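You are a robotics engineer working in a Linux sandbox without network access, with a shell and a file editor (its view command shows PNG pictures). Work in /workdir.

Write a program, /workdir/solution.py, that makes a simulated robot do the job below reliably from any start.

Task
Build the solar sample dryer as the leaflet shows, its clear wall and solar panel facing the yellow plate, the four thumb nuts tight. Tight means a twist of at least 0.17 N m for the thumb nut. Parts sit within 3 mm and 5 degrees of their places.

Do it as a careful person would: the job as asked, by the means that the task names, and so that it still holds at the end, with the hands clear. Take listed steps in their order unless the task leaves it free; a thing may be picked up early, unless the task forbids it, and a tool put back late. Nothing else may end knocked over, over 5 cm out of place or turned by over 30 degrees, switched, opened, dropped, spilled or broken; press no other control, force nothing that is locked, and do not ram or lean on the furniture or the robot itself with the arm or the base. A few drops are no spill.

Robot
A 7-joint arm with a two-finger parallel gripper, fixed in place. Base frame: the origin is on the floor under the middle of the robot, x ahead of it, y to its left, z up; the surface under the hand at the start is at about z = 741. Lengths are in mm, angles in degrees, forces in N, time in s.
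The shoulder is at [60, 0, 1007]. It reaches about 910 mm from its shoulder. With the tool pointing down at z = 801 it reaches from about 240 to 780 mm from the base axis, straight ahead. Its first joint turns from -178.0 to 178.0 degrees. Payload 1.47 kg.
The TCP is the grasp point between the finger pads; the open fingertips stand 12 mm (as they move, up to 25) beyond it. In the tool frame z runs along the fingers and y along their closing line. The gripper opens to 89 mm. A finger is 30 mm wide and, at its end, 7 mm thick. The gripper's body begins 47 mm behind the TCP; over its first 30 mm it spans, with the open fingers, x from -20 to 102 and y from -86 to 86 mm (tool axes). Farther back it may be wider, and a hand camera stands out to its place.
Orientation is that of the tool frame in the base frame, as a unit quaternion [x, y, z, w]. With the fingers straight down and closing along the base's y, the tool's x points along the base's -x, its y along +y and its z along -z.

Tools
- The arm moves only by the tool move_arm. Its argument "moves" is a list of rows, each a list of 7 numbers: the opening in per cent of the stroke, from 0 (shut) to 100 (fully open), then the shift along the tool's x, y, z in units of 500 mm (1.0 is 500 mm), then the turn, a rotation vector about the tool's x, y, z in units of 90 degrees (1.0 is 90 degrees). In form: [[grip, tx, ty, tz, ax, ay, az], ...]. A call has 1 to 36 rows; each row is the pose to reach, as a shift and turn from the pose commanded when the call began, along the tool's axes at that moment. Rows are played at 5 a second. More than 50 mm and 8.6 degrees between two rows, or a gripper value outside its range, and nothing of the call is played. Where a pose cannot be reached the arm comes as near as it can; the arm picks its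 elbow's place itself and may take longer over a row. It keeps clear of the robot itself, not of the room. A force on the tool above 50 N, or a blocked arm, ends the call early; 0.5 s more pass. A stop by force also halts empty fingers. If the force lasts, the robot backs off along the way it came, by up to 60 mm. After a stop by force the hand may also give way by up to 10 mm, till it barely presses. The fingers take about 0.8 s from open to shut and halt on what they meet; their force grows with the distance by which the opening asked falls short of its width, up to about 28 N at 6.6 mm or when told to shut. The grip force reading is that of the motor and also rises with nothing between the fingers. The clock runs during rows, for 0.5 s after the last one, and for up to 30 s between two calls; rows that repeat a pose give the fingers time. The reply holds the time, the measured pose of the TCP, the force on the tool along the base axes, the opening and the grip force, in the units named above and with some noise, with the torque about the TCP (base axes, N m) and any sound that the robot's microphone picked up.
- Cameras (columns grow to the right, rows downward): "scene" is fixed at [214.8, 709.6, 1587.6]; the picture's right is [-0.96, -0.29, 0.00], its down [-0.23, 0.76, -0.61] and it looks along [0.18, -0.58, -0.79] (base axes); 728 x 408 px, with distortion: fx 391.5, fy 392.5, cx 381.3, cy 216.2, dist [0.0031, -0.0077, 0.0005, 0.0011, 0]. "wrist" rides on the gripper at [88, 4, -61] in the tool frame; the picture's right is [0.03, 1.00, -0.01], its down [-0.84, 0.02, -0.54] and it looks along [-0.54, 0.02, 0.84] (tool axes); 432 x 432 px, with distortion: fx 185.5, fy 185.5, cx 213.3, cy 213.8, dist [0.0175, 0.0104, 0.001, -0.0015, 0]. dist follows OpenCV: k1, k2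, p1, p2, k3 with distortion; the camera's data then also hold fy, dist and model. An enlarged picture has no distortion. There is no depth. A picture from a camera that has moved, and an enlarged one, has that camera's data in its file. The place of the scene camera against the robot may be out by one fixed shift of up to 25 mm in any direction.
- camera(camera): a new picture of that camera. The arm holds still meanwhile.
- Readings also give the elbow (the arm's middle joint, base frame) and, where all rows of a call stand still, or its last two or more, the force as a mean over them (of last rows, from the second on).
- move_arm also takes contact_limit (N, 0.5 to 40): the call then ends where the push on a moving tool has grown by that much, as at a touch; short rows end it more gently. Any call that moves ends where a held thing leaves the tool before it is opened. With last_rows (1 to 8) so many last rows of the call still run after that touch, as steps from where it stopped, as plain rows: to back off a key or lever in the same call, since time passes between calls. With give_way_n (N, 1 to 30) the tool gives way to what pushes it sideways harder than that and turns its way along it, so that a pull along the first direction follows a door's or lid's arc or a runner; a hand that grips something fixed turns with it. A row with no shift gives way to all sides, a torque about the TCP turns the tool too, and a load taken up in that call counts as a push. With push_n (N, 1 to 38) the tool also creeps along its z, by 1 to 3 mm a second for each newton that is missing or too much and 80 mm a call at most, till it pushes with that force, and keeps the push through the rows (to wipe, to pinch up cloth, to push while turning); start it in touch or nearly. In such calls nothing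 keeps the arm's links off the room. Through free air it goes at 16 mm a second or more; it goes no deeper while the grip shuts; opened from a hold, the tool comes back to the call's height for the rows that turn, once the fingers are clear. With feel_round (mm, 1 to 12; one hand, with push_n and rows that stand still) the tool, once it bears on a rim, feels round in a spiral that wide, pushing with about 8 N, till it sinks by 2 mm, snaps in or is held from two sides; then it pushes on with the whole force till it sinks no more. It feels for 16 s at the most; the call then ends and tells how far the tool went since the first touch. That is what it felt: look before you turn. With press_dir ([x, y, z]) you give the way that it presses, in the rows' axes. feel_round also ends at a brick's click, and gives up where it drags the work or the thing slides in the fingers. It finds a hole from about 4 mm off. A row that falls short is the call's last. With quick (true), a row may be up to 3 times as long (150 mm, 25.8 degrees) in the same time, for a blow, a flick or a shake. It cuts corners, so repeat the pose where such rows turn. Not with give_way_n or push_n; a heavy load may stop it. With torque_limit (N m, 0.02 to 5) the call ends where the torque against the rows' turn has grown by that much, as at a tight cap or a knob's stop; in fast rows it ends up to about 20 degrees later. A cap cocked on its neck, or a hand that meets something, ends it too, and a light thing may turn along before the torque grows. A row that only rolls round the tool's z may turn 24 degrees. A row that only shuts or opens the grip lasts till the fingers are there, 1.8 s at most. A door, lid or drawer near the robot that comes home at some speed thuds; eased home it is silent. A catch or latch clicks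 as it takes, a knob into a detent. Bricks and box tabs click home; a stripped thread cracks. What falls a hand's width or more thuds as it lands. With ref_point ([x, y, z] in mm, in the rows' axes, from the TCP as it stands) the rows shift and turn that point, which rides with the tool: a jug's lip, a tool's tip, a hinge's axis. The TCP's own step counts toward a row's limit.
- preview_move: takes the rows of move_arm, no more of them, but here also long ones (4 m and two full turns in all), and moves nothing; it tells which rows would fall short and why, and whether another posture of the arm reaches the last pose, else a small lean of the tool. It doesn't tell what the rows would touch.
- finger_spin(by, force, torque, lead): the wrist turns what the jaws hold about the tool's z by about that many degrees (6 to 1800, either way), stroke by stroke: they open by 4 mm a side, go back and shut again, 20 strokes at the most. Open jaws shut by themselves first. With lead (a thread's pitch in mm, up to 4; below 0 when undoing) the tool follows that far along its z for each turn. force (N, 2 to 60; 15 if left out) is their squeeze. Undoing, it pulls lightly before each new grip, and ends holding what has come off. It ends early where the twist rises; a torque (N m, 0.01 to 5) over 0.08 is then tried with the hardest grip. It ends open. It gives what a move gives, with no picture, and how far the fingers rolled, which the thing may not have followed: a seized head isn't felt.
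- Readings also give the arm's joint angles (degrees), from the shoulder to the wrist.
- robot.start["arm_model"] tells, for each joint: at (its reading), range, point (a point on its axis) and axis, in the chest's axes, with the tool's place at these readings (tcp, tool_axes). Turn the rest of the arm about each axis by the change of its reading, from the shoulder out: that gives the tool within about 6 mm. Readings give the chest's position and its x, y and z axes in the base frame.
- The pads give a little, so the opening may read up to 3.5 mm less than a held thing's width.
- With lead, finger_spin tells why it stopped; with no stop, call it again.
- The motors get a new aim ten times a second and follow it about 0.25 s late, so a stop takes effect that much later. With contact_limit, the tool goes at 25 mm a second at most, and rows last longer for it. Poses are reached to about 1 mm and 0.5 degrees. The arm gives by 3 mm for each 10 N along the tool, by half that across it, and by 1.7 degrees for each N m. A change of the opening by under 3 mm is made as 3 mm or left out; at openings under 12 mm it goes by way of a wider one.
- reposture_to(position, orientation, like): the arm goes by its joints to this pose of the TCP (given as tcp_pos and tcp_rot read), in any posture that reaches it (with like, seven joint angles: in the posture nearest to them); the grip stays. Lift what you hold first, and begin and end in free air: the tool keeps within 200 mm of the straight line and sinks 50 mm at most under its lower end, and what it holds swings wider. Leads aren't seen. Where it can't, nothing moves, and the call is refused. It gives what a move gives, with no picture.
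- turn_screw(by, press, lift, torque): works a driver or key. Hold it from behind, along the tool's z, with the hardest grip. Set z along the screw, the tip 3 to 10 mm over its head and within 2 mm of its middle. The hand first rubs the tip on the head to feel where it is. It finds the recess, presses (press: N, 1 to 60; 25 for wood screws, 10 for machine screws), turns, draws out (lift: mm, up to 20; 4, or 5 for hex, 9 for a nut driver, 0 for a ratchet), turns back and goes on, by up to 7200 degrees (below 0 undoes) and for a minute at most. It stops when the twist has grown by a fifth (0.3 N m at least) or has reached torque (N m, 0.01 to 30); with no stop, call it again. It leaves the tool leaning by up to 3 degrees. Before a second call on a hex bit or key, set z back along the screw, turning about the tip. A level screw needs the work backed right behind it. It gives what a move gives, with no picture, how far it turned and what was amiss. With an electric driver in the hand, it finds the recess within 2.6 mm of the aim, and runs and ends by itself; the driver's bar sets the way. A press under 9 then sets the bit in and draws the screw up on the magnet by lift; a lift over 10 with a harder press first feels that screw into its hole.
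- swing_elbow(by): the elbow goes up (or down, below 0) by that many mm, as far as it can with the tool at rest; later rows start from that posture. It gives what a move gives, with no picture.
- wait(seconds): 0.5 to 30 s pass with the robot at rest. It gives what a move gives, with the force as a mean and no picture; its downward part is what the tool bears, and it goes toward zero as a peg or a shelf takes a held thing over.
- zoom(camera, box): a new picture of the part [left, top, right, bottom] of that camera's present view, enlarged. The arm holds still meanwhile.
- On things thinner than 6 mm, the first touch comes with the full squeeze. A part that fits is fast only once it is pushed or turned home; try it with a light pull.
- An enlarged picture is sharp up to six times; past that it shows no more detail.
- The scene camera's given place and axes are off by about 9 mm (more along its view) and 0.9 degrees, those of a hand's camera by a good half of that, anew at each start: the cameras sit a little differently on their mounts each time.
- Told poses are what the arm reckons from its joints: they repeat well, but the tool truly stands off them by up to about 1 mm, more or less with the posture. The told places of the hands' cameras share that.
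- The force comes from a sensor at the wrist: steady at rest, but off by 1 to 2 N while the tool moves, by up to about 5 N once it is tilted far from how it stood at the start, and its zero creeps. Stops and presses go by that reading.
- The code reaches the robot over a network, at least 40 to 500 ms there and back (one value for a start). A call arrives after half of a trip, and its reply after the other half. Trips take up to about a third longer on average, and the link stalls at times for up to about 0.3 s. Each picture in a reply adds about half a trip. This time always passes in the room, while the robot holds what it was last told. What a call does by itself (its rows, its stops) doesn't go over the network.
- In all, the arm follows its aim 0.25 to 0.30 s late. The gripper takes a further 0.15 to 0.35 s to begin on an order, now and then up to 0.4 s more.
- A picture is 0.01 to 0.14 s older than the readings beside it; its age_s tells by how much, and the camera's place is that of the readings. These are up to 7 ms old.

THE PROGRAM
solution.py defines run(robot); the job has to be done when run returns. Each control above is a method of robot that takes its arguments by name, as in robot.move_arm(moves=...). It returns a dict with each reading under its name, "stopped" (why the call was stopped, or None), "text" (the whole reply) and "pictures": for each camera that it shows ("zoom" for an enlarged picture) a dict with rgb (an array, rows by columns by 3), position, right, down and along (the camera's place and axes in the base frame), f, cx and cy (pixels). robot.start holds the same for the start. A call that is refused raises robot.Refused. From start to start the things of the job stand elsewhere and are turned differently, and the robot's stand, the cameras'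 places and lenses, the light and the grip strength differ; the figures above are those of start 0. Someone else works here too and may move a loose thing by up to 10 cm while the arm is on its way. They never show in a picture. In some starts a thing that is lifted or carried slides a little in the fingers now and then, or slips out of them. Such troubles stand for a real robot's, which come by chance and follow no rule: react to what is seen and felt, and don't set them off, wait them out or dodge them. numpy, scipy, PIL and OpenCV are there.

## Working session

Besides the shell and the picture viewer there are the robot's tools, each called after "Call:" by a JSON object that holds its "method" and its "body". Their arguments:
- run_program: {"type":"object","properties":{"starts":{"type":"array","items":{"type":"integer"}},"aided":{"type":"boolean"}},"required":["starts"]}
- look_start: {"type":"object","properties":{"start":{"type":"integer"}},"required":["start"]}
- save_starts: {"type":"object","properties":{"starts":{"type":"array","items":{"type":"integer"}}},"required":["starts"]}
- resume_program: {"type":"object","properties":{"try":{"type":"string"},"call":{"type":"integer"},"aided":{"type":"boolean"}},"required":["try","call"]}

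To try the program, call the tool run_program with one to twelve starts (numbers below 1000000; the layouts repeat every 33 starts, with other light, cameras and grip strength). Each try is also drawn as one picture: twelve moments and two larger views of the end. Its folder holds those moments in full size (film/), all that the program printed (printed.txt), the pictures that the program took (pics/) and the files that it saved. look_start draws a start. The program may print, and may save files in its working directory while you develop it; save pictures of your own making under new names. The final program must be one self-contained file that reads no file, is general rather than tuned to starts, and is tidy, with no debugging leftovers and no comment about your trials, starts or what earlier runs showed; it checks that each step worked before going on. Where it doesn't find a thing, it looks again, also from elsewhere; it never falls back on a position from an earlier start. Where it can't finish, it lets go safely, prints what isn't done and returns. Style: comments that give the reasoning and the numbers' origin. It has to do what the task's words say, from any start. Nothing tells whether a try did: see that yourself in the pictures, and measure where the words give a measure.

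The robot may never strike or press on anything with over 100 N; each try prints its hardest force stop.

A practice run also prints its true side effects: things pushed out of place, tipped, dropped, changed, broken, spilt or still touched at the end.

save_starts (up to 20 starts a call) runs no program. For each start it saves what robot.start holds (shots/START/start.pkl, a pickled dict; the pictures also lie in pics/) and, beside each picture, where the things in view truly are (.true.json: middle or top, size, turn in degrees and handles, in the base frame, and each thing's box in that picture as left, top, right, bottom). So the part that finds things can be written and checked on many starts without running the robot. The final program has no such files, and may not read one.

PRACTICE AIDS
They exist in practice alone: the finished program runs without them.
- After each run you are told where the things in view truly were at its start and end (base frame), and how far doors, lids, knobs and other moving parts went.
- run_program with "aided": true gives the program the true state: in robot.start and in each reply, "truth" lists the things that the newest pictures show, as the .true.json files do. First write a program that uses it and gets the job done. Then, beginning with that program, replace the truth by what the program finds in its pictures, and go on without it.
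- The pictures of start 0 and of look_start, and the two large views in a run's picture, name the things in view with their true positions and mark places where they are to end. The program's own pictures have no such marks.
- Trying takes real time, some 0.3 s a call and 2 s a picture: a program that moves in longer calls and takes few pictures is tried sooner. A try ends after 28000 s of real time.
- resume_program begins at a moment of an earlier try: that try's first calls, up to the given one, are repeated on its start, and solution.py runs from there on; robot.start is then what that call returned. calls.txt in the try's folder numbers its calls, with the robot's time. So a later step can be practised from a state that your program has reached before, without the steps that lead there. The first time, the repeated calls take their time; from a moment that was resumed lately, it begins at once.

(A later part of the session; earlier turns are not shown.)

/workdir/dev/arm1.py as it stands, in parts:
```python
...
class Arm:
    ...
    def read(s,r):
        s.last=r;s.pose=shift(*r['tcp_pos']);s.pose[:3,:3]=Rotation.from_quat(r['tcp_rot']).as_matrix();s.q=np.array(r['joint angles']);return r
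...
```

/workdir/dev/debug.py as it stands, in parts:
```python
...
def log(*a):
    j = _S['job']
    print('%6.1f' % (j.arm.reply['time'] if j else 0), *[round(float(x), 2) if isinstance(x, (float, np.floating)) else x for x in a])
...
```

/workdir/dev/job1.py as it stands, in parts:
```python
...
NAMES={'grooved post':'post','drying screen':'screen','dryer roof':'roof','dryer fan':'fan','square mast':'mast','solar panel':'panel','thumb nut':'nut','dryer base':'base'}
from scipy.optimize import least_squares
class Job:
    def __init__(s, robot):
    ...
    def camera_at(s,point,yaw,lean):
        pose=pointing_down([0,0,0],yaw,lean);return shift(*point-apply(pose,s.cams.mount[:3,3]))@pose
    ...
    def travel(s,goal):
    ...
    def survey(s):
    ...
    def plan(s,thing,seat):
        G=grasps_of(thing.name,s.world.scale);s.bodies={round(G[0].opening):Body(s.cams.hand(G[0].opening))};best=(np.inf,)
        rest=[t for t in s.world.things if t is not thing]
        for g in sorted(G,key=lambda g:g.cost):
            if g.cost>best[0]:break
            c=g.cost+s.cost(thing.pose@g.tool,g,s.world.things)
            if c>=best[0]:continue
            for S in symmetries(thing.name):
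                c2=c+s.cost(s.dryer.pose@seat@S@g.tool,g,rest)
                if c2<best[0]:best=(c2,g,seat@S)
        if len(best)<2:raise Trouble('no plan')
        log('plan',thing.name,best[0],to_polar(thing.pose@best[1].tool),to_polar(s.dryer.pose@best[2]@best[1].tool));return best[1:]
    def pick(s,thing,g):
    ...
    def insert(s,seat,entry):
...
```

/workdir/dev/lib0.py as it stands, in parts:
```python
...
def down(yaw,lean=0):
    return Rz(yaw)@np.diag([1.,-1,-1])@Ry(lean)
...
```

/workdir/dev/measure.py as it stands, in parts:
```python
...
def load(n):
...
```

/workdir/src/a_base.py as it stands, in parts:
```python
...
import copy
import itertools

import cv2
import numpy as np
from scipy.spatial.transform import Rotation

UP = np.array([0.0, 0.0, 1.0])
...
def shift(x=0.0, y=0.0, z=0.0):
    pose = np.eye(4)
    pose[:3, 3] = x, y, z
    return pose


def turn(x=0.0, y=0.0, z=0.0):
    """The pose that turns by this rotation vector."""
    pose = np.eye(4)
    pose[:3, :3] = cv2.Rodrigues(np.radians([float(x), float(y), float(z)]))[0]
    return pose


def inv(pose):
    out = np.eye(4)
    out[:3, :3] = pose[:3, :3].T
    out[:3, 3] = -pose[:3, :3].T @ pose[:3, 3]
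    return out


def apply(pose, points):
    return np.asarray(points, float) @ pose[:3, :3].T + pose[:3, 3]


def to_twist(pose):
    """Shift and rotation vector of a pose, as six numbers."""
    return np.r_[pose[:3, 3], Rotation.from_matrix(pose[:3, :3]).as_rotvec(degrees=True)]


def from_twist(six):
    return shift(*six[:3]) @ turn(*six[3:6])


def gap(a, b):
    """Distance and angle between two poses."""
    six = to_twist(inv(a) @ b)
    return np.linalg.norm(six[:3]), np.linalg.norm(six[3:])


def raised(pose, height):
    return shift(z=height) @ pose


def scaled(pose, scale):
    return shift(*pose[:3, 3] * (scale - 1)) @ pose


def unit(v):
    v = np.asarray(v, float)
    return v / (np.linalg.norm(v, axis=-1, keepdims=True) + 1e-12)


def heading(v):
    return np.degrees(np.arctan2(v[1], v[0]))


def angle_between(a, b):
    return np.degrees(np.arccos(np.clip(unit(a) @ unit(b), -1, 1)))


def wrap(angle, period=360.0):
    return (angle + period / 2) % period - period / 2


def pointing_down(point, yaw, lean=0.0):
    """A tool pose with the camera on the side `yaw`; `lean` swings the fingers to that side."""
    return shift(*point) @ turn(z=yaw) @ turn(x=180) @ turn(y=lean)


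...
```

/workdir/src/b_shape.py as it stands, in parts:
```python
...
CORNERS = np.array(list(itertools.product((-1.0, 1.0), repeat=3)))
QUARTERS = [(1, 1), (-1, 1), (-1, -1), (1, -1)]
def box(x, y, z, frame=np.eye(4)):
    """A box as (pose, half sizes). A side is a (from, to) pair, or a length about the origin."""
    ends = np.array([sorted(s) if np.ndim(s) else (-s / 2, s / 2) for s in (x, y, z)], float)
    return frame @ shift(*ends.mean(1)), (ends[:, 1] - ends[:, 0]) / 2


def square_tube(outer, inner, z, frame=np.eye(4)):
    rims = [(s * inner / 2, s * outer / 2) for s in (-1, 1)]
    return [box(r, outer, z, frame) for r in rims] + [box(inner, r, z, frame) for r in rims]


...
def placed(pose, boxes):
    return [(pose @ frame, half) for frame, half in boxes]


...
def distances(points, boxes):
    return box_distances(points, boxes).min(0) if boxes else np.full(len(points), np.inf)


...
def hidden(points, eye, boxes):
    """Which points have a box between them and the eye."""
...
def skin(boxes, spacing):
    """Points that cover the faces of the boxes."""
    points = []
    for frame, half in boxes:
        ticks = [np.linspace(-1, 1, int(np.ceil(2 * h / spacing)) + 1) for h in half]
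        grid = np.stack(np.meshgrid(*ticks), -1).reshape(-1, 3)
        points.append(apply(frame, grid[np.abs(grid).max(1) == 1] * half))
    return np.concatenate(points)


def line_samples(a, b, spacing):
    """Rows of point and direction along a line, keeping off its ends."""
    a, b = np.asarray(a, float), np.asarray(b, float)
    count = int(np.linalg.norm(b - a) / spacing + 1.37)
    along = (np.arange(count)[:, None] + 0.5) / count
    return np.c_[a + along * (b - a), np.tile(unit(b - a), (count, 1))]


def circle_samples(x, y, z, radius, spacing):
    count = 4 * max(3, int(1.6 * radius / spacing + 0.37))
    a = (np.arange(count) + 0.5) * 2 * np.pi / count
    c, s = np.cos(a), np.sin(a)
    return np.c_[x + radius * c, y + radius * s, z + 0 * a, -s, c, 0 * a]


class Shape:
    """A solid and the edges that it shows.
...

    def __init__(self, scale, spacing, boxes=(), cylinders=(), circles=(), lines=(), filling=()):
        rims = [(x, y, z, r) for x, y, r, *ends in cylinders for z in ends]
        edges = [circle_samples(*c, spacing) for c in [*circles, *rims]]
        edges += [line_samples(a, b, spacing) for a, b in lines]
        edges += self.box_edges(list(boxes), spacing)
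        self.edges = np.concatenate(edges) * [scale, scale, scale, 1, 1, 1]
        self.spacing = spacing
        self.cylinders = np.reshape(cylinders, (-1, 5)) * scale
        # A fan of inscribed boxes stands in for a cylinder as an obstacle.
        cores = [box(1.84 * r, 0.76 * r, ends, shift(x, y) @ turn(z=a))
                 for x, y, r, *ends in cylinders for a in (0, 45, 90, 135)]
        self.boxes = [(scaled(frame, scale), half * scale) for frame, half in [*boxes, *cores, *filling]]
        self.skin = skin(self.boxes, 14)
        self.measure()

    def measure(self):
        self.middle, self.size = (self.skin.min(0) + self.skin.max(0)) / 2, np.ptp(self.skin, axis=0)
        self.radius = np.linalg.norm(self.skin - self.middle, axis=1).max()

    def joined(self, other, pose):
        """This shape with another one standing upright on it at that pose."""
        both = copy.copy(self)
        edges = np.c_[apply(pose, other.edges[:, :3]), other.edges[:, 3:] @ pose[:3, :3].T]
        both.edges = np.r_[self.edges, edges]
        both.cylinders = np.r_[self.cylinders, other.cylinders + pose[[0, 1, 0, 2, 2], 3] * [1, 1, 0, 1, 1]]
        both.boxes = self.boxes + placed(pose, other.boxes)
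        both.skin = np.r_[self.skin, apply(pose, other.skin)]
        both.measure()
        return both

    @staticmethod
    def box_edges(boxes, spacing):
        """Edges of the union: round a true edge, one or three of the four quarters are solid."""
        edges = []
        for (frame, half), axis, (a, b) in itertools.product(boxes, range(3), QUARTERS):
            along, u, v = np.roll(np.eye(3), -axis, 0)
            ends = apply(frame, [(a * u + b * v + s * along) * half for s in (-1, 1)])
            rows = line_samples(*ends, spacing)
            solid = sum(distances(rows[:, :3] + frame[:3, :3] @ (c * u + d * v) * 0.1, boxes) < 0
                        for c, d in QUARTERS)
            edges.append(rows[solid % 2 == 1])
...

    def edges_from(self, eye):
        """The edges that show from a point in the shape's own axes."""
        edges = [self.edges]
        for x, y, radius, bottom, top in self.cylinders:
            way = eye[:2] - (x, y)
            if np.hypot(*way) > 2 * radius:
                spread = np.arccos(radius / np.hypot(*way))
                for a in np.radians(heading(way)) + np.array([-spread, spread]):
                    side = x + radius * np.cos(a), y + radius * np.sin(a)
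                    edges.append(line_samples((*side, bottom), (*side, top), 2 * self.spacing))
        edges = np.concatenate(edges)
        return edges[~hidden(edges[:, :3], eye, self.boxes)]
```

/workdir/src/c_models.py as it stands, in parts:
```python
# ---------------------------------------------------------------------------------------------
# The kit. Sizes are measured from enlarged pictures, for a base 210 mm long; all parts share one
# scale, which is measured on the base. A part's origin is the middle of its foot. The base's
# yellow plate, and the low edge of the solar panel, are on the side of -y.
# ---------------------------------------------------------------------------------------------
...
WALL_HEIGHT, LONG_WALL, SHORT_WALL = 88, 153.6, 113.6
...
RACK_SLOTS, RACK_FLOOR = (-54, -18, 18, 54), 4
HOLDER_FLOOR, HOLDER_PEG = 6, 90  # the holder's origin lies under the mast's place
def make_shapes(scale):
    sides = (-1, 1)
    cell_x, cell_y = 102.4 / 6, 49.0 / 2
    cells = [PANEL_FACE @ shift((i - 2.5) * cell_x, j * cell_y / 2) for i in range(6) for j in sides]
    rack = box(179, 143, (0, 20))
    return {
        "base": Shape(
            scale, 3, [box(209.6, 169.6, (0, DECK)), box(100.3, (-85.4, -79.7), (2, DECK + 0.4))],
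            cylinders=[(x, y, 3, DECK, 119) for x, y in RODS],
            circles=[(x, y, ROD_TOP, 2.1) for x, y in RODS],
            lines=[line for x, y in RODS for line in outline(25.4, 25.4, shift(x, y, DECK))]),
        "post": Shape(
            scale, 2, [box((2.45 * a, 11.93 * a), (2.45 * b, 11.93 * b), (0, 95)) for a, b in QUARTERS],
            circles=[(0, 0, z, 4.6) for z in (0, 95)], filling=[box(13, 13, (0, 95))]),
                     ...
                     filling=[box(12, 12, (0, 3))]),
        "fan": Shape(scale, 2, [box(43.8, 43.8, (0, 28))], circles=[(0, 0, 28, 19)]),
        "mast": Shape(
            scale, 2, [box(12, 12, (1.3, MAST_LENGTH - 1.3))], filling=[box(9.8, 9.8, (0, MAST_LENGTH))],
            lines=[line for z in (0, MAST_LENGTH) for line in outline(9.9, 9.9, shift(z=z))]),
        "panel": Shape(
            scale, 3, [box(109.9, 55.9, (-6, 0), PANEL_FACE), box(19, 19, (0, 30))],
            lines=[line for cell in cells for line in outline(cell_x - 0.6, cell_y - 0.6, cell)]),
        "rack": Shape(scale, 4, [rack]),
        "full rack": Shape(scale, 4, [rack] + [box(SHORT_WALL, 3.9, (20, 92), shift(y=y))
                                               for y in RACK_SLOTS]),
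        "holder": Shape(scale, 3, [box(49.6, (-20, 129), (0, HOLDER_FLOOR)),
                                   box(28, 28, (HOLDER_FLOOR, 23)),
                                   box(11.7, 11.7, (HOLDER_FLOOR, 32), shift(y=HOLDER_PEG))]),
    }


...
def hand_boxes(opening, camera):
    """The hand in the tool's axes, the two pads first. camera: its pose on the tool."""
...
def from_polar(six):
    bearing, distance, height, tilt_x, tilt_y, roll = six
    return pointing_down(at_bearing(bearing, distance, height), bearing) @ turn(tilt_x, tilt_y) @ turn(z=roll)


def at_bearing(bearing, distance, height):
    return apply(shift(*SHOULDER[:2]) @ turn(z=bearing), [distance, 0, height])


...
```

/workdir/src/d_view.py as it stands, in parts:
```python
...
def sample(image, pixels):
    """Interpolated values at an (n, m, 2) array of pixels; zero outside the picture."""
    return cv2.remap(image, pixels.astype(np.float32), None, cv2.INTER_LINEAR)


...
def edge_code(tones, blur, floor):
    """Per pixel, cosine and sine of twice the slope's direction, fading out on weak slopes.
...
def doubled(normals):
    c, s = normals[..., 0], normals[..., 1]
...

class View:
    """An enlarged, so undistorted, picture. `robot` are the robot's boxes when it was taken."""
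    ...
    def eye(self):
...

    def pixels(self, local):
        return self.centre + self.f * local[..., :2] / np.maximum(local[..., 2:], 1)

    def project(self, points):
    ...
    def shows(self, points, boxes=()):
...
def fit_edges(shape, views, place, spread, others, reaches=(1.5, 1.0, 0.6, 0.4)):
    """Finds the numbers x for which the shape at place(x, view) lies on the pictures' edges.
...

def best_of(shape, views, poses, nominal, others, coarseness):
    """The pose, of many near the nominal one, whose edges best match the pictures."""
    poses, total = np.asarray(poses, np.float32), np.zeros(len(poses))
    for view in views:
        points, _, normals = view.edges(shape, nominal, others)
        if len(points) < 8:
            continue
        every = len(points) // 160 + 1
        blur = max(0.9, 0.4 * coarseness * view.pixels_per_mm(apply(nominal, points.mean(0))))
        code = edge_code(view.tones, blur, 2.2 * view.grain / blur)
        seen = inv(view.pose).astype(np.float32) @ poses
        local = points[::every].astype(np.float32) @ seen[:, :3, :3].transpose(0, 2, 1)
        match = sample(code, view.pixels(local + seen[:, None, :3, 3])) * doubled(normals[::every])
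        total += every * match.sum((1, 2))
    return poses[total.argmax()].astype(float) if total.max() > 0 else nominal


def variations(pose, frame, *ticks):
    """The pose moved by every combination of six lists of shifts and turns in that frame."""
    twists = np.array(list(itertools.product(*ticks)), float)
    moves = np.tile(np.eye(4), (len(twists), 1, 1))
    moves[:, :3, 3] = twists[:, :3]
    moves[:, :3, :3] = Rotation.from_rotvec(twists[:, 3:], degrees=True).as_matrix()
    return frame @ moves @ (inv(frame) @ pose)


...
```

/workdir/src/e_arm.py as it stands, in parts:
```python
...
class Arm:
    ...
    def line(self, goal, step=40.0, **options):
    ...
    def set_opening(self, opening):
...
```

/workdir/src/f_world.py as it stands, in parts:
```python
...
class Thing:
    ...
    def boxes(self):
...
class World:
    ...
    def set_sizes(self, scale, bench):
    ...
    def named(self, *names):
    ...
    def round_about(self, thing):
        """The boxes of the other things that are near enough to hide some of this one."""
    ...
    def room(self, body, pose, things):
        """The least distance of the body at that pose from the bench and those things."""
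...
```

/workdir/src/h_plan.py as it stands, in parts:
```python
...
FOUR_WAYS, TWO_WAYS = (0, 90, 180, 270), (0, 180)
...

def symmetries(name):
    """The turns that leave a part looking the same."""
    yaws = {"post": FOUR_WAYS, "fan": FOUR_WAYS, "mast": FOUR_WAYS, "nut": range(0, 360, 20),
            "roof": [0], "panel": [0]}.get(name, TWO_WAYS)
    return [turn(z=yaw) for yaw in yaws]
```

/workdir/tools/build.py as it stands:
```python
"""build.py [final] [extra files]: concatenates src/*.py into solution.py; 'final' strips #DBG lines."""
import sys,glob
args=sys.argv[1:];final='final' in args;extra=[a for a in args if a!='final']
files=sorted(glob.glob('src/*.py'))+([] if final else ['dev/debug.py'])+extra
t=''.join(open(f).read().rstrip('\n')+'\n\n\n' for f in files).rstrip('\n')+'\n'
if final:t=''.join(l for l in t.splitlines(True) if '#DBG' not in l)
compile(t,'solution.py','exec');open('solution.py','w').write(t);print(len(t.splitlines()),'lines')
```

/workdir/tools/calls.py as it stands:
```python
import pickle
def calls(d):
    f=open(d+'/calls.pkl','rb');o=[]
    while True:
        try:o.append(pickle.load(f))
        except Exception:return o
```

Call:
{"method": "resume_program", "body": {"try": "014_start0", "call": 319}}

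```text
start 0: the program ran to its end; ended at 675 s after 65 calls; force stops 0; side effects: none; picture: runs/015_start0/film.png
truly, at the start (base frame, mm): dryer base middle [445.0, -73.0, 804.0], turned -90.0 degrees; grooved post middle [285.0, -177.0, 787.0], turned 171.0 degrees; grooved post middle [433.0, -547.0, 787.0], turned 27.0 degrees; grooved post middle [508.0, -237.0, 787.0], turned 141.0 degrees; grooved post middle [293.0, -122.0, 787.0], turned -175.0 degrees; louvred wall middle [505.0, 177.0, 788.0], turned -95.0 degrees; louvred wall middle [539.0, 174.0, 788.0], turned -95.0 degrees; clear wall middle [574.0, 171.0, 788.0], turned -95.0 degrees; black wall middle [609.0, 168.0, 788.0], turned -95.0 degrees; drying screen middle [366.0, 176.0, 760.0], turned -103.0 degrees; drying screen middle [455.0, 451.0, 760.0], turned -126.0 degrees; dryer roof middle [340.0, -344.0, 754.0], turned 179.0 degrees; dryer fan middle [600.0, -71.0, 755.0], turned -162.0 degrees; square mast middle [389.0, -485.0, 783.0], turned -95.0 degrees; solar panel middle [517.0, -453.0, 763.0], turned -174.0 degrees; thumb nut middle [457.0, 137.0, 748.0], turned 68.0 degrees
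truly, at the end (base frame, mm): dryer base middle [440.0, -66.0, 804.0], turned -90.0 degrees; grooved post middle [503.0, -148.0, 804.0], turned 178.0 degrees; grooved post middle [503.0, 16.0, 804.0], turned 92.0 degrees; grooved post middle [377.0, 16.0, 804.0], turned -180.0 degrees; grooved post middle [377.0, -148.0, 804.0], turned 180.0 degrees; louvred wall middle [439.0, 16.0, 805.0], turned 180.0 degrees; louvred wall middle [439.0, -148.0, 805.0], turned -180.0 degrees; clear wall middle [377.0, -66.0, 805.0], turned 90.0 degrees; black wall middle [503.0, -66.0, 805.0], turned 90.0 degrees; drying screen middle [440.0, -66.0, 818.0], turned 90.0 degrees; dryer roof middle [440.0, -67.0, 862.0], turned -90.0 degrees; dryer fan middle [600.0, -71.0, 755.0], turned -162.0 degrees; square mast middle [389.0, -485.0, 783.0], turned -95.0 degrees; solar panel middle [517.0, -453.0, 763.0], turned -174.0 degrees; thumb nut middle [503.0, -148.0, 862.0], turned 73.0 degrees; thumb nut middle [276.0, 242.0, 748.0], turned 80.0 degrees
```

```bash
cd /workdir && tr -s ' ' < runs/015_start0/printed.txt
```

```text
22.1
4 0.23 [0.06 0.18 0.05 0.11] [1.72 2.83 0.14] 22.1 27.7
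8 0.27 [0.14 0.11 0.08 0.11] [2.02 3.22 0.18] 22.1 28.3
12 0.36 [0.17 0.22 0.17 0.18] [1.75 3. 0.03] 22.1 28.0
16 0.32 [0.16 0.17 0.13 0.1 ] [1.93 2.99 0.1 ] 22.4 27.8
20 0.33 [0.15 0.16 0.07 0.17] [2.05 2.53 0.03] 22.7 27.6
24 0.25 [0.13 0.19 0.06 0.13] [-0.21 2.94 0.67] 23.2 27.9
28 0.25 [0.08 0.05 0.15 0.04] [ 0.57 -1.68 0.09] 23.2 27.9
32 0.21 [0.07 0.1 0.1 0.16] [-0.64 -0.41 0.15] 23.7 27.9
36 0.19 [0.1 0.02 0.01 0.09] [ 0.1 -0.27 0.03] 23.7 27.8
40 0.16 [ 0.03 0.02 0.09 -0.06] [-0.4 -0.52 0.17] 23.7 27.4
44 0.09 [ 0. -0.08 -0.02 0.03] [-0.19 -0.13 0.17] 23.2 27.3
open [-0.01 -0.01 -0.01 0. ]
661.3 ingers rolled: 10.0
strokes: 2
stopped: the twist at the wrist rose to the torque asked for [ 0.16 0.59 0.1 -0.28 0.33 15.14]
672.8 ingers rolled: 1.0
strokes: 2
stopped: the twist at the wrist rose to the torque asked for [ 0.2 0.68 0.1 -0.28 0.33 16.48]
 
```

```bash
cd /workdir
python - <<'E'
p='/workdir/src/b_shape.py';t=open(p).read()
a=t.index("    def __init__(self, scale");b=t.index("    def edges_from")
t=t[:a]+'''    def __init__(self, scale, spacing, boxes=(), cylinders=(), circles=(), lines=(), filling=()):
        circles = [*circles, *[(x, y, z, r) for x, y, r, *ends in cylinders for z in ends]]
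        runs = [line_samples(a, b, spacing) for a, b in lines] + self.box_edges(list(boxes), spacing)
        self.edges = np.concatenate(runs + [circle_samples(*c, spacing) for c in circles])
        self.edges[:, :3] *= scale
        self.spacing = spacing
        self.cylinders = np.reshape(cylinders, (-1, 5)) * scale
        # The stretches that a line finder may pick up; it sees a round rim as short chords.
        sides = [(1.5 * run[0, :3] - 0.5 * run[1, :3], 1.5 * run[-1, :3] - 0.5 * run[-2, :3])
                 for run in runs[len(lines):] if len(run) > 2]
        sides += [[(x + 0.97 * r, y + 0.45 * r * s, z) for s in (-1, 1)] for x, y, z, r in circles if r > 10]
        self.sides = np.array(sides) * scale
        # A fan of inscribed boxes stands in for a cylinder as an obstacle.
        cores = [box(1.84 * r, 0.76 * r, ends, shift(x, y) @ turn(z=a))
                 for x, y, r, *ends in cylinders for a in (0, 45, 90, 135)]
        self.boxes = [(scaled(frame, scale), half * scale) for frame, half in [*boxes, *cores, *filling]]
        self.skin = skin(self.boxes, 14)
        self.measure()

    def measure(self):
        self.middle, self.size = (self.skin.min(0) + self.skin.max(0)) / 2, np.ptp(self.skin, axis=0)
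        self.radius = np.linalg.norm(self.skin - self.middle, axis=1).max()

    def joined(self, other, pose):
        """This shape with another one standing upright on it at that pose."""
        both = copy.copy(self)
        edges = np.c_[apply(pose, other.edges[:, :3]), other.edges[:, 3:] @ pose[:3, :3].T]
        x, y, z = pose[:3, 3]
        both.edges = np.r_[self.edges, edges]
        both.sides = np.r_[self.sides, apply(pose, other.sides)]
        both.cylinders = np.r_[self.cylinders, other.cylinders + [x, y, 0, z, z]]
        both.boxes = self.boxes + placed(pose, other.boxes)
        both.skin = np.r_[self.skin, apply(pose, other.skin)]
        both.measure()
        return both

    @staticmethod
    def box_edges(boxes, spacing):
        """Edges of the union: round a true edge, one or three of the four quarters are solid."""
        edges = []
        for (frame, half), axis, (a, b) in itertools.product(boxes, range(3), QUARTERS):
            along, u, v = np.roll(np.eye(3), -axis, 0)
            ends = apply(frame, [(a * u + b * v + s * along) * half for s in (-1, 1)])
            rows = line_samples(*ends, spacing)
            solid = sum(distances(rows[:, :3] + frame[:3, :3] @ (c * u + d * v) * 0.1, boxes) < 0
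                        for c, d in QUARTERS)
            edges.append(rows[solid % 2 == 1])
        return edges

'''+t[b:]
t=t.replace("count = int(np.linalg.norm(b - a) / spacing + 1.37)","count = max(6, int(np.linalg.norm(b - a) / spacing + 1.37))  # short edges tell where a part ends")
open(p,'w').write(t)

p='/workdir/src/a_base.py';t=open(p).read().replace("import itertools\n","import itertools\nfrom functools import cached_property\n").replace("from scipy.spatial.transform","from scipy.optimize import least_squares\nfrom scipy.spatial.transform")
t=t.replace('''def gap(a, b):''','''def from_twists(shifts, turns):
    """Many poses at once."""
    poses = np.tile(np.eye(4), (len(turns), 1, 1))
    poses[:, :3, 3] = shifts
    if len(turns):
        poses[:, :3, :3] = Rotation.from_rotvec(turns, degrees=True).as_matrix()
    return poses


def gap(a, b):''')
t=t.replace('''def wrap(angle''','''def turn_onto(a, b):
    """The least turn that takes direction a to direction b."""
    axis = np.cross(a, b)
    if np.linalg.norm(axis) < 1e-9:
        axis = np.cross(a, np.eye(3)[np.abs(a).argmin()])
    return turn(*unit(axis) * angle_between(a, b))


def about(point, motion):
    """The motion, with that point as its pivot."""
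    return shift(*point) @ motion @ shift(*-np.asarray(point, float))


def wrap(angle''')
open(p,'w').write(t)

p='/workdir/src/d_view.py';t=open(p).read()
t=t.replace('''    moves = np.tile(np.eye(4), (len(twists), 1, 1))
    moves[:, :3, 3] = twists[:, :3]
    moves[:, :3, :3] = Rotation.from_rotvec(twists[:, 3:], degrees=True).as_matrix()
    return frame @ moves @ (inv(frame) @ pose)''','''    return frame @ from_twists(twists[:, :3], twists[:, 3:]) @ (inv(frame) @ pose)''')
t=t.replace('''    def pixels(self, local):''','''    @cached_property
    def fine_code(self):
        return edge_code(self.tones, 1.0, 2.2 * self.grain)

    @cached_property
    def coarse_code(self):
        return edge_code(self.tones, 1.6, 1.5 * self.grain)

    @cached_property
    def strokes(self):
        """The picture's straight edges, each as the two rays through its ends."""
        red, green, _ = cv2.split(self.tones)
        layers = (125 * (self.tones.mean(2) - np.log(40)),
                  cv2.GaussianBlur(128 + 400 * (red - green - np.median(red - green)), (0, 0), 1))
        finder = cv2.createLineSegmentDetector(quant=1.2)
        found = [finder.detect(np.clip(layer, 0, 255).astype(np.uint8))[0] for layer in layers]
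        ends = np.concatenate([np.zeros((0, 2, 2))] + [f.reshape(-1, 2, 2) for f in found if f is not None])
        ends = ends[np.linalg.norm(ends[:, 0] - ends[:, 1], axis=1) > 5]
        return unit(np.insert((ends - self.centre) / self.f, 2, 1, axis=2)) @ self.pose[:3, :3].T

    def match(self, points, directions, code):
        """How well edges (sets of points and directions in the camera's axes) lie on those of the
        picture, and the weight of each: its length as seen, or nothing outside the picture."""
        pixels = self.pixels(points)
        seen = directions[..., :2] - points[..., :2] * (directions[..., 2:] / np.maximum(points[..., 2:], 1))
        length = np.hypot(seen[..., 0], seen[..., 1]) + 1e-6
        match = -sample(code, pixels) * doubled(seen / length[..., None])
        inside = (pixels > 3) & (pixels < self.size - 4)
        return match[..., 0] + match[..., 1], length * (inside[..., 0] & inside[..., 1])

    def pixels(self, local):''')
t=t.replace('''def best_of(''','''def agreement(shape, pose, views, others):
    """How well the shape's edges lie on those of the pictures (0 is chance, about 0.6 a clear
    sight), and how much of the shape shows, counted in whole sights."""
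    total = weight = sights = 0.0
    for view in views:
        edges = shape.edges_from(apply(inv(pose), view.eye))
        shown = view.shows(apply(pose, edges[:, :3]), others)
        if shown.any():
            seen = inv(view.pose) @ pose
            match, length = view.match(apply(seen, edges[None, shown, :3]),
                                       edges[None, shown, 3:] @ seen[:3, :3].T, view.fine_code)
            total, weight, sights = total + (match * length).sum(), weight + length.sum(), sights + shown.mean()
    return total / (weight + 1e-6), sights


def best_of(''')
open(p,'w').write(t)

p='/workdir/src/c_models.py';t=open(p).read()
t=t.replace('''        "full rack": Shape(scale, 4, [rack] + [box(SHORT_WALL, 3.9, (20, 92), shift(y=y))
                                               for y in RACK_SLOTS]),
''','''        "leaflet": Shape(scale, 8, [box(420, (6, 306), (-0.5, 0), turn(x=60))],
                         filling=[box(416, (8, 304), (-60, -1), turn(x=60))]),
''').replace('''Shape(scale, 4, [rack]),''','''Shape(scale, 4, [box(179, 143, (0, 20))]),''').replace("    rack = box(179, 143, (0, 20))\n","")
t=t.replace('''

# ---------------------------------------------------------------------------------------------
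# The robot's own''','''

def symmetries(name, shape):
    """The turns that leave a thing looking the same."""
    ways = {"post": 4, "fan": 4, "mast": 4, "nut": 12, "screen": 2, "wall": 2, "rack": 2}
    kind = name.split()[-1]
    flips = (0, 180) if kind in ("post", "mast", "wall") else (0,)
    return [about(shape.middle, turn(x=flip)) @ turn(z=yaw)
            for flip in flips for yaw in np.arange(0, 360, 360 / ways.get(kind, 1))]


def rests(name, shape):
    """The poses in which a thing lies still on a level floor, the usual one first."""
    tips = {"post": (0, 90), "mast": (0, 90), "wall": (90,), "screen": (0, 90, 180),
            "nut": (0, 90, 180), "fan": (0, 90, 180),
            "panel": (0, -67, 40, 160)}.get(name.split()[-1], (0,))  # from the panel's convex hull
    turns = [turn(x=tip) for tip in tips]
    return [raised(t, -apply(t, shape.skin)[:, 2].min()) if tip else t for t, tip in zip(turns, tips)]


# ---------------------------------------------------------------------------------------------
# The robot's own''')
open(p,'w').write(t)
p='/workdir/src/h_plan.py';t=open(p).read();t=t[:t.index("def symmetries")];open(p,'w').write(t)
E
cat > src/g_find.py <<'E'
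# ---------------------------------------------------------------------------------------------
# Finding things: each straight edge in a picture suggests poses, and the rest of the shape's
# edges vote on them
# ---------------------------------------------------------------------------------------------

class Sought:
    """A shape, prepared for trying many poses quickly."""

    LOOKS = unit([d for d in itertools.product(range(-2, 3), repeat=3) if max(map(abs, d)) == 2])

    def __init__(self, name, shape):
        self.shape, self.rests = shape, rests(name, shape)
        self.edges = shape.edges[np.random.default_rng(0).permutation(len(shape.edges))[:160]].astype(np.float32)
        self.shown = np.array([~hidden(self.edges[:, :3], shape.middle + 400 * look, shape.boxes)
                               for look in self.LOOKS])
        self.symmetries = symmetries(name, shape)
        self.sides, covered = [], np.zeros((0, 2, 3))
        for side in [*shape.sides, *shape.sides[:, ::-1]]:
            if np.linalg.norm(side[1] - side[0]) > shape.radius**2 / 400 * (shape.radius < 200) + 4.5 \
                    and not (np.abs(covered - side).max((1, 2)) < 0.5).any():
                self.sides.append(side)
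                covered = np.r_[covered, [apply(s, side) for s in self.symmetries]]

    def votes(self, poses, views, count):
        """A rough score for each pose, from `count` of the edge points."""
        total, weight = np.zeros(len(poses)), np.full(len(poses), 0.2 * count)
        middles = poses[:, :3, :3] @ self.shape.middle + poses[:, :3, 3]
        for view in views:
            spare = self.shape.radius * view.f / 600
            near = np.flatnonzero((np.abs(view.project(middles) - view.size / 2) < view.size / 2 + spare).all(1))
            for some in np.array_split(near, len(near) // 3000 + 1) if len(near) else []:
                looks = np.einsum("nij,ni->nj", poses[some, :3, :3], view.eye - middles[some])
                seen = (inv(view.pose) @ poses[some]).astype(np.float32)
                turns = seen[:, :3, :3].transpose(0, 2, 1)
                match, length = view.match(self.edges[:count, :3] @ turns + seen[:, None, :3, 3],
                                           self.edges[:count, 3:] @ turns, view.coarse_code)
                length = length * self.shown[(looks @ self.LOOKS.T).argmax(1), :count]
                total[some] += (match * length).sum(1)
                weight[some] += length.sum(1)
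        return total / weight

    def best(self, poses, views, count, keep):
        return poses[np.argsort(-self.votes(poses, views, count))[:keep]]

    def resting_on(self, floor, view, strokes):
        """Poses, at rest on a floor of that height, that put a side of the shape on a stroke."""
        rays, poses = np.r_[strokes, strokes[:, ::-1]], [np.zeros((0, 4, 4))]
        rays = rays[(rays[..., 2] < -0.2).all(1)]
        for rest, side in itertools.product(self.rests, self.sides):
            a, b = apply(rest, side)
            if hidden(side.mean(0)[None], apply(inv(rest), [0, 0, 900]), self.shape.boxes)[0]:
                continue
            ends = view.eye + rays * ((floor + np.array([a[2], b[2]]) - view.eye[2]) / rays[..., 2])[..., None]
            run = (ends[:, 1] - ends[:, 0]) * [1, 1, 0]
            full = np.hypot(*(b - a)[:2])
            short = full - np.linalg.norm(run, axis=1)
            # A piece of a level side will do, if it begins at the side's end.
            fits = (short > -2.5) & (short < (0.62 * full if abs(a[2] - b[2]) < 1 else 5))
            starts = ends[fits, 0] - unit(run[fits]) * np.minimum(short[fits, None] / 2, 1.2)
            yaws = heading(run[fits].T) - heading(b - a)
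            poses.append(from_twists(starts, yaws[:, None] * UP) @ shift(*-a) @ rest)
        return np.concatenate(poses)

    def along(self, start, end):
        """Poses, at any slant, that put a side of the shape on this line in space."""
        poses = [np.zeros((0, 4, 4))]
        for (p, q), (a, b) in itertools.product([(start, end), (end, start)], self.sides):
            short = np.linalg.norm(b - a) - np.linalg.norm(q - p)
            if -3 < short < 0.62 * np.linalg.norm(b - a):
                way = unit(q - p)
                lever = np.linalg.norm(np.cross(self.edges[:, :3] - a, unit(b - a)), axis=1).max()
                rolls = np.arange(0, 360, np.clip(np.degrees(4 / lever), 2.5, 12))
                poses.append(from_twists(p - way * min(short / 2, 1.2), rolls[:, None] * way)
                             @ turn_onto(b - a, way) @ shift(*-a))
        return np.concatenate(poses)

    def distinct(self, poses, count):
        """The first so many of the poses that differ by more than the shape's symmetries."""
        corners = self.shape.middle + CORNERS[[0, 3, 5, 6]] * self.shape.size / 2
        kept, marks = [], np.zeros((0, 4, 3))
        for pose in poses:
            if not (np.linalg.norm(marks - apply(pose, corners), axis=2).max(1) < 7).any():
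                kept.append(pose)
                marks = np.r_[marks, [apply(pose @ s, corners) for s in self.symmetries]]
                if len(kept) == count:
                    break
        return kept
E
cat > dev/off.py <<'E'
import glob,sys,pickle,time
sys.path.insert(0,'tools')
from mont import mont
from calls import calls
exec(compile(''.join(open(f).read() for f in sorted(glob.glob('src/*.py'))+['dev/debug.py']),'all','exec'))
NAMES={'grooved post':'post','drying screen':'screen','dryer roof':'roof','dryer fan':'fan','square mast':'mast','solar panel':'panel','thumb nut':'nut','dryer base':'base'}
E
cat > /tmp/t.py <<'E'
exec(open('dev/off.py').read())
cal=pickle.load(open('data/cal.pkl','rb'))
for n in map(int,sys.argv[1:]):
    out,truth,mount=pickle.load(open(f'data/{n}.pkl','rb'));C,B,s=cal[n]
    w=World();w.set_sizes(s,B[2,3]);w.things=[Thing('base',w.shapes['base'],B)]
    V=[View(p,C,placed(T,hand_boxes(wd,mount@C)),.5) for tag,p,T,wd in out if tag=='survey']
    print(n,np.mean([len(v.strokes) for v in V]))
    for name,cnt in (('leaflet',1),('rack',1),('roof',1),('screen',2),('holder',1),('panel',1),('post',4),('fan',1),('nut',4),('mast',1)):
        t0=time.time();S=Sought(name,w.shapes[name])
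        P=np.concatenate([S.best(S.resting_on(w.bench+6*(name=='mast'),v,v.strokes),[v],60,100) for v in V]);t1=time.time()
        R=[]
        for p in S.distinct(S.best(P,V,160,600),cnt*3+4):
            t=Thing(name,w.shapes[name],p);U=[v for v in V if v.shows(t.skin[::7]).any()]
            fr=shift(*t.middle);x,q=fit_edges(t.shape,U,lambda x,_:fr@from_twist(x)@inv(fr)@p,[3,3,1,1,1,3],w.round_about(t),(3,2,1));t.pose=fr@from_twist(x)@inv(fr)@p
            R.append((*agreement(t.shape,t.pose,U,w.round_about(t)),q,t))
        R.sort(key=lambda r:-r[0]*r[1]/(r[1]+.25));o=[];k=0
        for a,si,q,t in R:
            if name!='leaflet' and w.room(t.shape,t.pose,w.things)<-3:continue
            d=min([np.linalg.norm(t.middle-u['centre']) for u in truth if NAMES.get(u['name'])==name],default=-1)
            o.append('%s%.2f/%.1f/%.2f d%.0f t%.0f'%('| '*(k==cnt),a,si,q,d,angle_between(t.pose[:3,2],UP)));k+=1
            if k<=cnt:w.things.append(t)
            else:break
        print(' ',name,'%.0f+%.0fs'%(t1-t0,time.time()-t1),*o)
E
python /tmp/t.py 0 8
```

```text
0 385.5217391304348
  leaflet 0+0s 0.96/1.3/0.89 d-1 t0 | 0.87/0.3/0.83 d-1 t0
  rack 0+1s 0.65/4.2/0.69 d-1 t1
  roof 0+1s 0.76/3.8/0.79 d1 t0 | 0.68/3.8/0.70 d1 t0
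  screen 1+1s 0.81/3.4/0.74 d1 t0 0.81/3.6/0.75 d1 t0 | 0.68/3.8/0.60 d1 t180
  holder 1+0s 0.71/3.0/0.66 d-1 t0 | 0.54/1.2/0.44 d-1 t2
  panel 2+0s 0.71/3.1/0.79 d1 t1 | 0.70/1.0/0.78 d422 t42
  post 0+1s 0.34/4.0/0.25 d213 t90 0.26/3.0/0.44 d613 t90 0.26/2.7/0.27 d604 t90
  fan 0+0s 0.66/4.0/0.69 d1 t0 | 0.66/4.0/0.70 d1 t0
  nut 0+0s 0.94/3.0/0.79 d1 t0 0.92/3.0/0.78 d1 t180 0.89/4.0/0.81 d209 t0 0.85/5.4/0.83 d211 t1 | 0.85/4.0/0.79 d209 t180
  mast 0+0s 0.44/1.4/0.53 d464 t90
8 401.9130434782609
  leaflet 0+0s 0.99/0.7/0.87 d-1 t0 | 0.75/0.6/0.68 d-1 t0
  rack 0+0s 0.76/3.2/0.76 d-1 t0
  roof 0+1s 0.74/5.0/0.74 d0 t0 | 0.66/5.0/0.61 d1 t0
  screen 1+1s 0.79/4.6/0.72 d1 t0 0.81/2.2/0.74 d1 t0 | 0.81/2.2/0.73 d1 t0
  holder 1+0s 0.73/3.4/0.64 d-1 t0 | 0.59/3.2/0.49 d-1 t1
  panel 1+0s 0.62/2.6/0.69 d1 t66 | 0.48/3.0/0.35 d104 t159
  post 0+1s 0.61/2.1/0.57 d472 t90 0.32/4.5/0.31 d293 t90 0.23/3.4/0.17 d165 t90
  fan 0+0s 0.65/3.0/0.67 d1 t1 | 0.65/3.0/0.67 d1 t1
  nut 0+0s 0.88/4.3/0.82 d48 t0 0.86/4.4/0.81 d48 t180 0.81/5.9/0.77 d1 t0 0.81/4.6/0.74 d226 t0 | 0.81/4.9/0.72 d101 t1
  mast 0+0s 0.61/1.9/0.58 d705 t90 | 0.00/0.0/0.00 d531 t90
```

```bash
cd /workdir && python - <<'E'
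p='/workdir/src/d_view.py';t=open(p).read()
a=t.index("def agreement");b=t.index("def best_of")
t=t[:a]+'''def agreement(shape, pose, views, others):
    """How well the shape's edges lie on those of the pictures (0 is chance, about 0.7 a clear
    sight), and how much of the shape shows, counted in whole sights."""
    total, weight, sights = np.zeros(3), np.full(3, 1e-6), 0.0
    for view in views:
        edges = shape.edges_from(apply(inv(pose), view.eye))
        shown = view.shows(apply(pose, edges[:, :3]), others)
        if shown.any():
            seen, edges = inv(view.pose) @ pose, edges[None, shown]
            match, length = view.match(apply(seen, edges[..., :3]), edges[..., 3:] @ seen[:3, :3].T, view.fine_code)
            axis = np.abs(edges[0, :, 3:]).argmax(1)
            total += np.bincount(axis, (match * length)[0], 3)
            weight += np.bincount(axis, length[0], 3)
            sights += shown.mean()
    # The three axes count nearly alike; else any long line would pass for a long part.
    return np.average(total / weight, weights=weight / (weight + 20 * sights + 1)), sights


'''+t[b:]
open(p,'w').write(t)
p='/workdir/src/g_find.py';t=open(p).read()
t=t.replace('''            if np.linalg.norm(side[1] - side[0]) > shape.radius**2 / 400 * (shape.radius < 200) + 4.5 \\
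                    and not (np.abs(covered - side).max((1, 2)) < 0.5).any():''','''            telling = np.linalg.norm(side[1] - side[0]) > (25 if shape.radius > 58 else 5)
            if telling and not (np.abs(covered - side).max((1, 2)) < 0.5).any():''')
open(p,'w').write(t)
p='/workdir/src/b_shape.py';t=open(p).read()
t=t.replace('''    """Points that cover the faces of the boxes."""
    points = []''','''    """Points that cover the faces of the boxes, and their middles."""
    points = [[frame[:3, 3] for frame, _ in boxes]]''')
open(p,'w').write(t)
p='/workdir/src/c_models.py';t=open(p).read()
t=t.replace('''box(28, 28, (HOLDER_FLOOR, 23)),''','''*square_tube(28, 13.5, (HOLDER_FLOOR, 23)),''')
open(p,'w').write(t)
E
python /tmp/t.py 0 1 2 4 6 > /tmp/o1 & python /tmp/t.py 7 8 10 15 16 > /tmp/o2; wait; cat /tmp/o1 /tmp/o2 | sed -E 's#/[0-9.]+ d#d#g; s/ t0//g; s/0\././g' | sort -s -k1,1 | tail -100
```

```text
  holder 1+0s .61/3.0d-1 t1 | .44/1.0d-1 t2
  holder 0+0s .65/2.7d-1 t1 | .43/2.9d-1 t1
  holder 1+2s .50/5.1d-1 | .30/5.1d-1 t1
  holder 1+0s .67/3.4d-1 | .45/3.3d-1
  holder 1+1s .57/4.0d-1 t1 | .40/3.9d-1
  holder 1+0s .64/2.9d-1 | .43/2.8d-1
  holder 0+0s .59/3.4d-1 | .44/3.2d-1 t1
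  holder 0+0s .60/3.0d-1 t1 | .42/2.9d-1
  holder 1+1s .56/2.6d-1 t1 | .40/2.5d-1 t1
  holder 1+0s .59/3.5d-1 | .42/3.3d-1 t1
  leaflet 0+0s .83/1.3d-1 | .52/.3d-1
  leaflet 0+1s .90/1.1d-1 | .50/.7d-1 t1
  leaflet 0+0s .87/1.2d-1 | .38/.8d-1 t1
  leaflet 0+1s .88/1.1d-1 | .38/3.0d-1 t3
  leaflet 0+1s .77/1.3d-1 | .36/3.8d-1 t3
  leaflet 0+1s .79/.6d-1 | .30/4.7d-1 t3
  leaflet 0+0s .81/.7d-1 | .36/3.6d-1 t1
  leaflet 0+1s .84/1.4d-1 | .33/3.9d-1 t2
  leaflet 0+1s .64/1.0d-1 | .32/2.9d-1 t3
  leaflet 0+1s .85/.7d-1 | .36/3.7d-1 t1
  mast 0+0s .58/2.5d1 t1 | .18/3.7d456 t90
  mast 0+0s .60/1.7d2 t1 | .10/1.6d644 t90
  mast 0+0s .57/2.6d1 | .83/.2d983 t90
  mast 0+0s .70/1.3d991 t90 | .53/3.4d1
  mast 0+0s .56/3.3d1 | .39/.7d731
  mast 0+0s .61/1.8d1 t1 | .31/1.9d879 t90
  mast 0+0s .26/3.4d533 t90 | .19/3.6d663 t90
  mast 0+0s .17/3.4d440 t90
  mast 0+0s .56/2.5d1 t1 | .15/2.8d883 t90
  mast 0+0s .53/2.7d2 t1 | .14/2.5d359 t90
  nut 1+0s .94/3.0d1 .88/4.0d209 .83/5.4d211 t1 .82/4.8d291 | .18/3.0d174 t90
  nut 0+0s .88/3.2d375 .86/3.5d162 .86/3.3d267 .71/3.7d3 t179
  nut 1+0s .87/4.0d165 t1 .89/3.0d231 t1 .83/5.9d1 .77/5.9d176 t1
  nut 1+0s .88/4.5d169 .84/5.3d302 .82/5.4d1 .81/5.0d169
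  nut 0+0s .86/3.0d42 .70/8.0d305 t179 .66/9.0d265 t179 .67/5.8d1 t1
  nut 1+1s .93/3.0d289 .85/3.4d1 t1 .82/4.0d188 t1 .77/4.4d114 t1 | .21/2.0d131 t90
  nut 1+1s .87/4.3d48 .81/4.6d226 .81/4.9d101 t1 .79/5.9d1
  nut 1+1s .69/6.2d247 t1 .67/6.9d80 t1 .67/7.0d42 t1 .66/7.0d2 t1 | .49/7.0d4 t178
  nut 0+0s .86/3.7d280 t1 .83/5.5d63 t1 .84/3.0d63 .82/4.0d1 t1
  nut 1+0s .91/3.0d303 t1 .89/3.7d107 .86/3.7d1 t1 .85/4.5d86
  panel 1+0s .66/3.1d1 t1 | .52/1.4d537 t161
  panel 2+0s .71/2.5d1 t2 | .36/2.4d108 t160
  panel 2+1s .60/4.3d1 | .22/1.2d1028 t41
  panel 2+0s .68/3.0d1 | .37/2.8d206 t159
  panel 1+1s .60/3.3d1 t1 | .38/3.5d138 t158
  panel 1+0s .71/1.7d2 | .36/2.8d154 t161
  panel 2+0s .63/2.6d1 t66 | .42/3.0d103 t159
  panel 2+2s .57/2.0d2 t2 | .34/2.7d150 t161
  panel 1+0s .61/1.0d0 t2 | .37/2.5d123 t161
  panel 1+0s .58/2.5d2 t66 | .39/2.8d579 t158
  post 1+1s .59/4.4d1 .60/2.8d1 .59/3.5d1 .56/4.9d1 | .05/4.0d213 t90
  post 1+1s .62/3.3d1 .60/3.7d1 .59/3.5d2 .66/1.1d2 | .16/3.6d238 t90
  post 1+1s .60/4.0d1 .56/4.3d1 .56/3.5d0 .53/3.7d1 | .14/3.0d218 t90
  post 1+1s .63/2.6d0 .60/3.0d0 .57/3.7d1 .55/5.5d0 | .19/2.8d410 t90
  post 1+2s .51/3.4d0 .44/3.3d1 .40/7.6d2 .41/3.6d1 | .13/2.4d468 t90
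  post 1+1s .60/2.3d1 .58/2.9d1 .55/2.7d1 .53/3.0d1 | .05/3.0d283 t90
  post 1+2s .67/2.5d1 .61/2.8d1 .59/3.1d1 .55/3.4d1 | .09/3.2d169 t90
  post 1+1s .53/2.8d1 t1 .52/3.3d1 .49/4.1d1
  post 1+1s .51/3.2d1 .51/2.9d1 .51/2.9d1 .54/1.6d1 | .12/2.4d639 t90
  post 1+1s .64/2.9d1 .64/2.2d2 .59/3.1d1 .56/4.0d1 | .15/3.6d46 t90
  rack 0+1s .65/4.2d-1 t1
  rack 0+1s .75/3.5d-1 t1
  rack 0+0s .72/3.2d-1 t1 | .52/1.6d-1 t1
  rack 0+0s .64/3.5d-1
  rack 0+1s .60/4.3d-1 t1 | .37/3.2d-1
  rack 0+1s .70/3.4d-1 t1
  rack 0+0s .74/3.3d-1
  rack 0+1s .61/5.3d-1 t1 | .38/6.5d-1
  rack 0+1s .64/3.6d-1 t1
  rack 0+1s .75/3.3d-1
  roof 1+1s .68/3.8d1 | .58/3.8d1
  roof 2+2s .62/3.5d1 | .51/3.5d1
  roof 1+4s .59/6.5d1 | .59/6.6d1
  roof 1+2s .65/5.8d0 | .65/5.8d0
  roof 1+3s .48/5.3d2 | .42/5.0d2
  roof 2+1s .56/3.6d1 | .49/3.6d1
  roof 1+4s .64/5.0d0 | .56/5.0d1
  roof 2+2s .52/4.2d1 | .46/4.2d1
  roof 1+2s .53/4.1d1 | .47/4.1d1
  roof 1+3s .55/5.1d1 | .51/5.2d2
  screen 1+2s .75/3.4d1 .74/3.6d1
  screen 1+3s .72/3.4d1 .69/4.0d1
  screen 1+2s .78/2.1d1 t1 .74/4.2d1
  screen 1+2s .75/4.8d1 .69/2.3d1
  screen 1+3s .71/3.1d1 .63/4.2d1
  screen 1+1s .75/2.8d1 .69/3.4d1 | .25/2.6d21
  screen 1+2s .76/2.4d1 t179 .72/4.6d1
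  screen 1+3s .65/4.3d1 .58/7.9d1
  screen 1+3s .76/2.9d1 .69/4.5d1
  screen 1+2s .70/4.0d1 .74/1.9d1 t1
0 385.5217391304348
1 42.4782608695652
10 524.8260869565217
15 373.3478260869565
16 37.5217391304348
2 404.6521739130435
4 427.4782608695652
6 451.60869565217394
7 388.95652173913044
8 401.9130434782609
```

```bash
cd /workdir && sed -i 's/for S in symmetries(thing.name):/for S in [S for S in symmetries(thing.name,thing.shape) if S[2,2]>0]:/' dev/job1.py && cat > dev/under.py <<'E'
def run(robot):
    j=Job(robot);j.survey();a=j.arm;w=j.world;out=[]
    for name in ('panel','nut','fan','louvred wall','black wall','post'):
        t=w.named(name)[0 if name!='post' else 2];g,_=j.plan(t,shift(z=200));j.pick(t,g);home=t.pose.copy()
        j.travel(from_polar([30,500,1150,0,0,0]))
        for roll in (0,60):
            P=pointing_down(at_bearing(60,560,1200),105,100)@turn(z=roll)
            j.travel(P);t.pose=a.pose@j.hold;v=j.cams.view('scene',t.skin,8);out.append((name,v.__dict__,t.pose.copy()))
        j.travel(from_polar([30,500,1150,0,0,0]))
        if name=='black wall':
            for d in (-50,50):
                j.travel(j.camera_at(home[:3,3]+[d-100,d,330],15,20));out.append(('rack',j.cams.view('wrist',home[:3,3]+[-52,0,15],100).__dict__,home))
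        if name=='panel':
            m=w.named('mast')[0];j.travel(raised(home,140)@inv(j.hold))
            M=min([m.pose@turn(z=y) for y in FOUR_WAYS],key=lambda p:gap(p,home)[1]);j.travel(raised(M,100)@inv(j.hold));a.line(raised(M,78)@inv(j.hold))
            a.line(raised(M,40)@inv(j.hold),1.2,contact_limit=3);log('bore',to_twist(inv(M)@a.pose@j.hold)/w.scale,a.force);a.line(raised(M,110)@inv(j.hold),10)
        j.travel(raised(home,110)@inv(j.hold));a.line(raised(home,.5)@inv(j.hold),contact_limit=4);log('back',to_twist(inv(home)@a.pose@j.hold));a.set_opening(g.opening);j.held=None;t.pose=home;a.line(raised(a.aim,90))
    pickle.dump((out,w.scale,w.bench),open('under.pkl','wb'));print(' '*3000)
E
python tools/build.py dev/job1.py dev/under.py
```

```text
1170 lines
```

Call:
{"method": "run_program", "body": {"starts": [0], "aided": true}}

```text
start 0: the program ran to its end; ended at 308 s after 155 calls; force stops 0; side effects: none; picture: runs/016_start0/film.png
truly, at the start (base frame, mm): dryer base middle [445.0, -73.0, 804.0], turned -90.0 degrees; grooved post middle [285.0, -177.0, 787.0], turned 171.0 degrees; grooved post middle [433.0, -547.0, 787.0], turned 27.0 degrees; grooved post middle [508.0, -237.0, 787.0], turned 141.0 degrees; grooved post middle [293.0, -122.0, 787.0], turned -175.0 degrees; louvred wall middle [505.0, 177.0, 788.0], turned -95.0 degrees; louvred wall middle [539.0, 174.0, 788.0], turned -95.0 degrees; clear wall middle [574.0, 171.0, 788.0], turned -95.0 degrees; black wall middle [609.0, 168.0, 788.0], turned -95.0 degrees; drying screen middle [366.0, 176.0, 760.0], turned -103.0 degrees; drying screen middle [455.0, 451.0, 760.0], turned -126.0 degrees; dryer roof middle [340.0, -344.0, 754.0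], turned 179.0 degrees; dryer fan middle [600.0, -71.0, 755.0], turned -162.0 degrees; square mast middle [389.0, -485.0, 783.0], turned -95.0 degrees; solar panel middle [517.0, -453.0, 763.0], turned -174.0 degrees; thumb nut middle [457.0, 137.0, 748.0], turned 68.0 degrees
truly, at the end (base frame, mm): dryer base middle [445.0, -73.0, 804.0], turned -90.0 degrees; grooved post middle [285.0, -177.0, 787.0], turned 171.0 degrees; grooved post middle [433.0, -547.0, 787.0], turned 27.0 degrees; grooved post middle [507.0, -237.0, 787.0], turned 141.0 degrees; grooved post middle [293.0, -122.0, 787.0], turned -175.0 degrees; louvred wall middle [505.0, 177.0, 788.0], turned -95.0 degrees; louvred wall middle [539.0, 174.0, 788.0], turned -95.0 degrees; clear wall middle [574.0, 171.0, 788.0], turned -95.0 degrees; black wall middle [605.0, 168.0, 788.0], turned -95.0 degrees; drying screen middle [366.0, 176.0, 760.0], turned -103.0 degrees; drying screen middle [455.0, 451.0, 760.0], turned -126.0 degrees; dryer roof middle [340.0, -344.0, 754.0], turned 179.0 degrees; dryer fan middle [600.0, -71.0, 755.0], turned -162.0 degrees; square mast middle [389.0, -485.0, 783.0], turned -95.0 degrees; solar panel middle [517.0, -452.0, 763.0], turned -174.0 degrees; thumb nut middle [457.0, 137.0, 748.0], turned 76.0 degrees
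```

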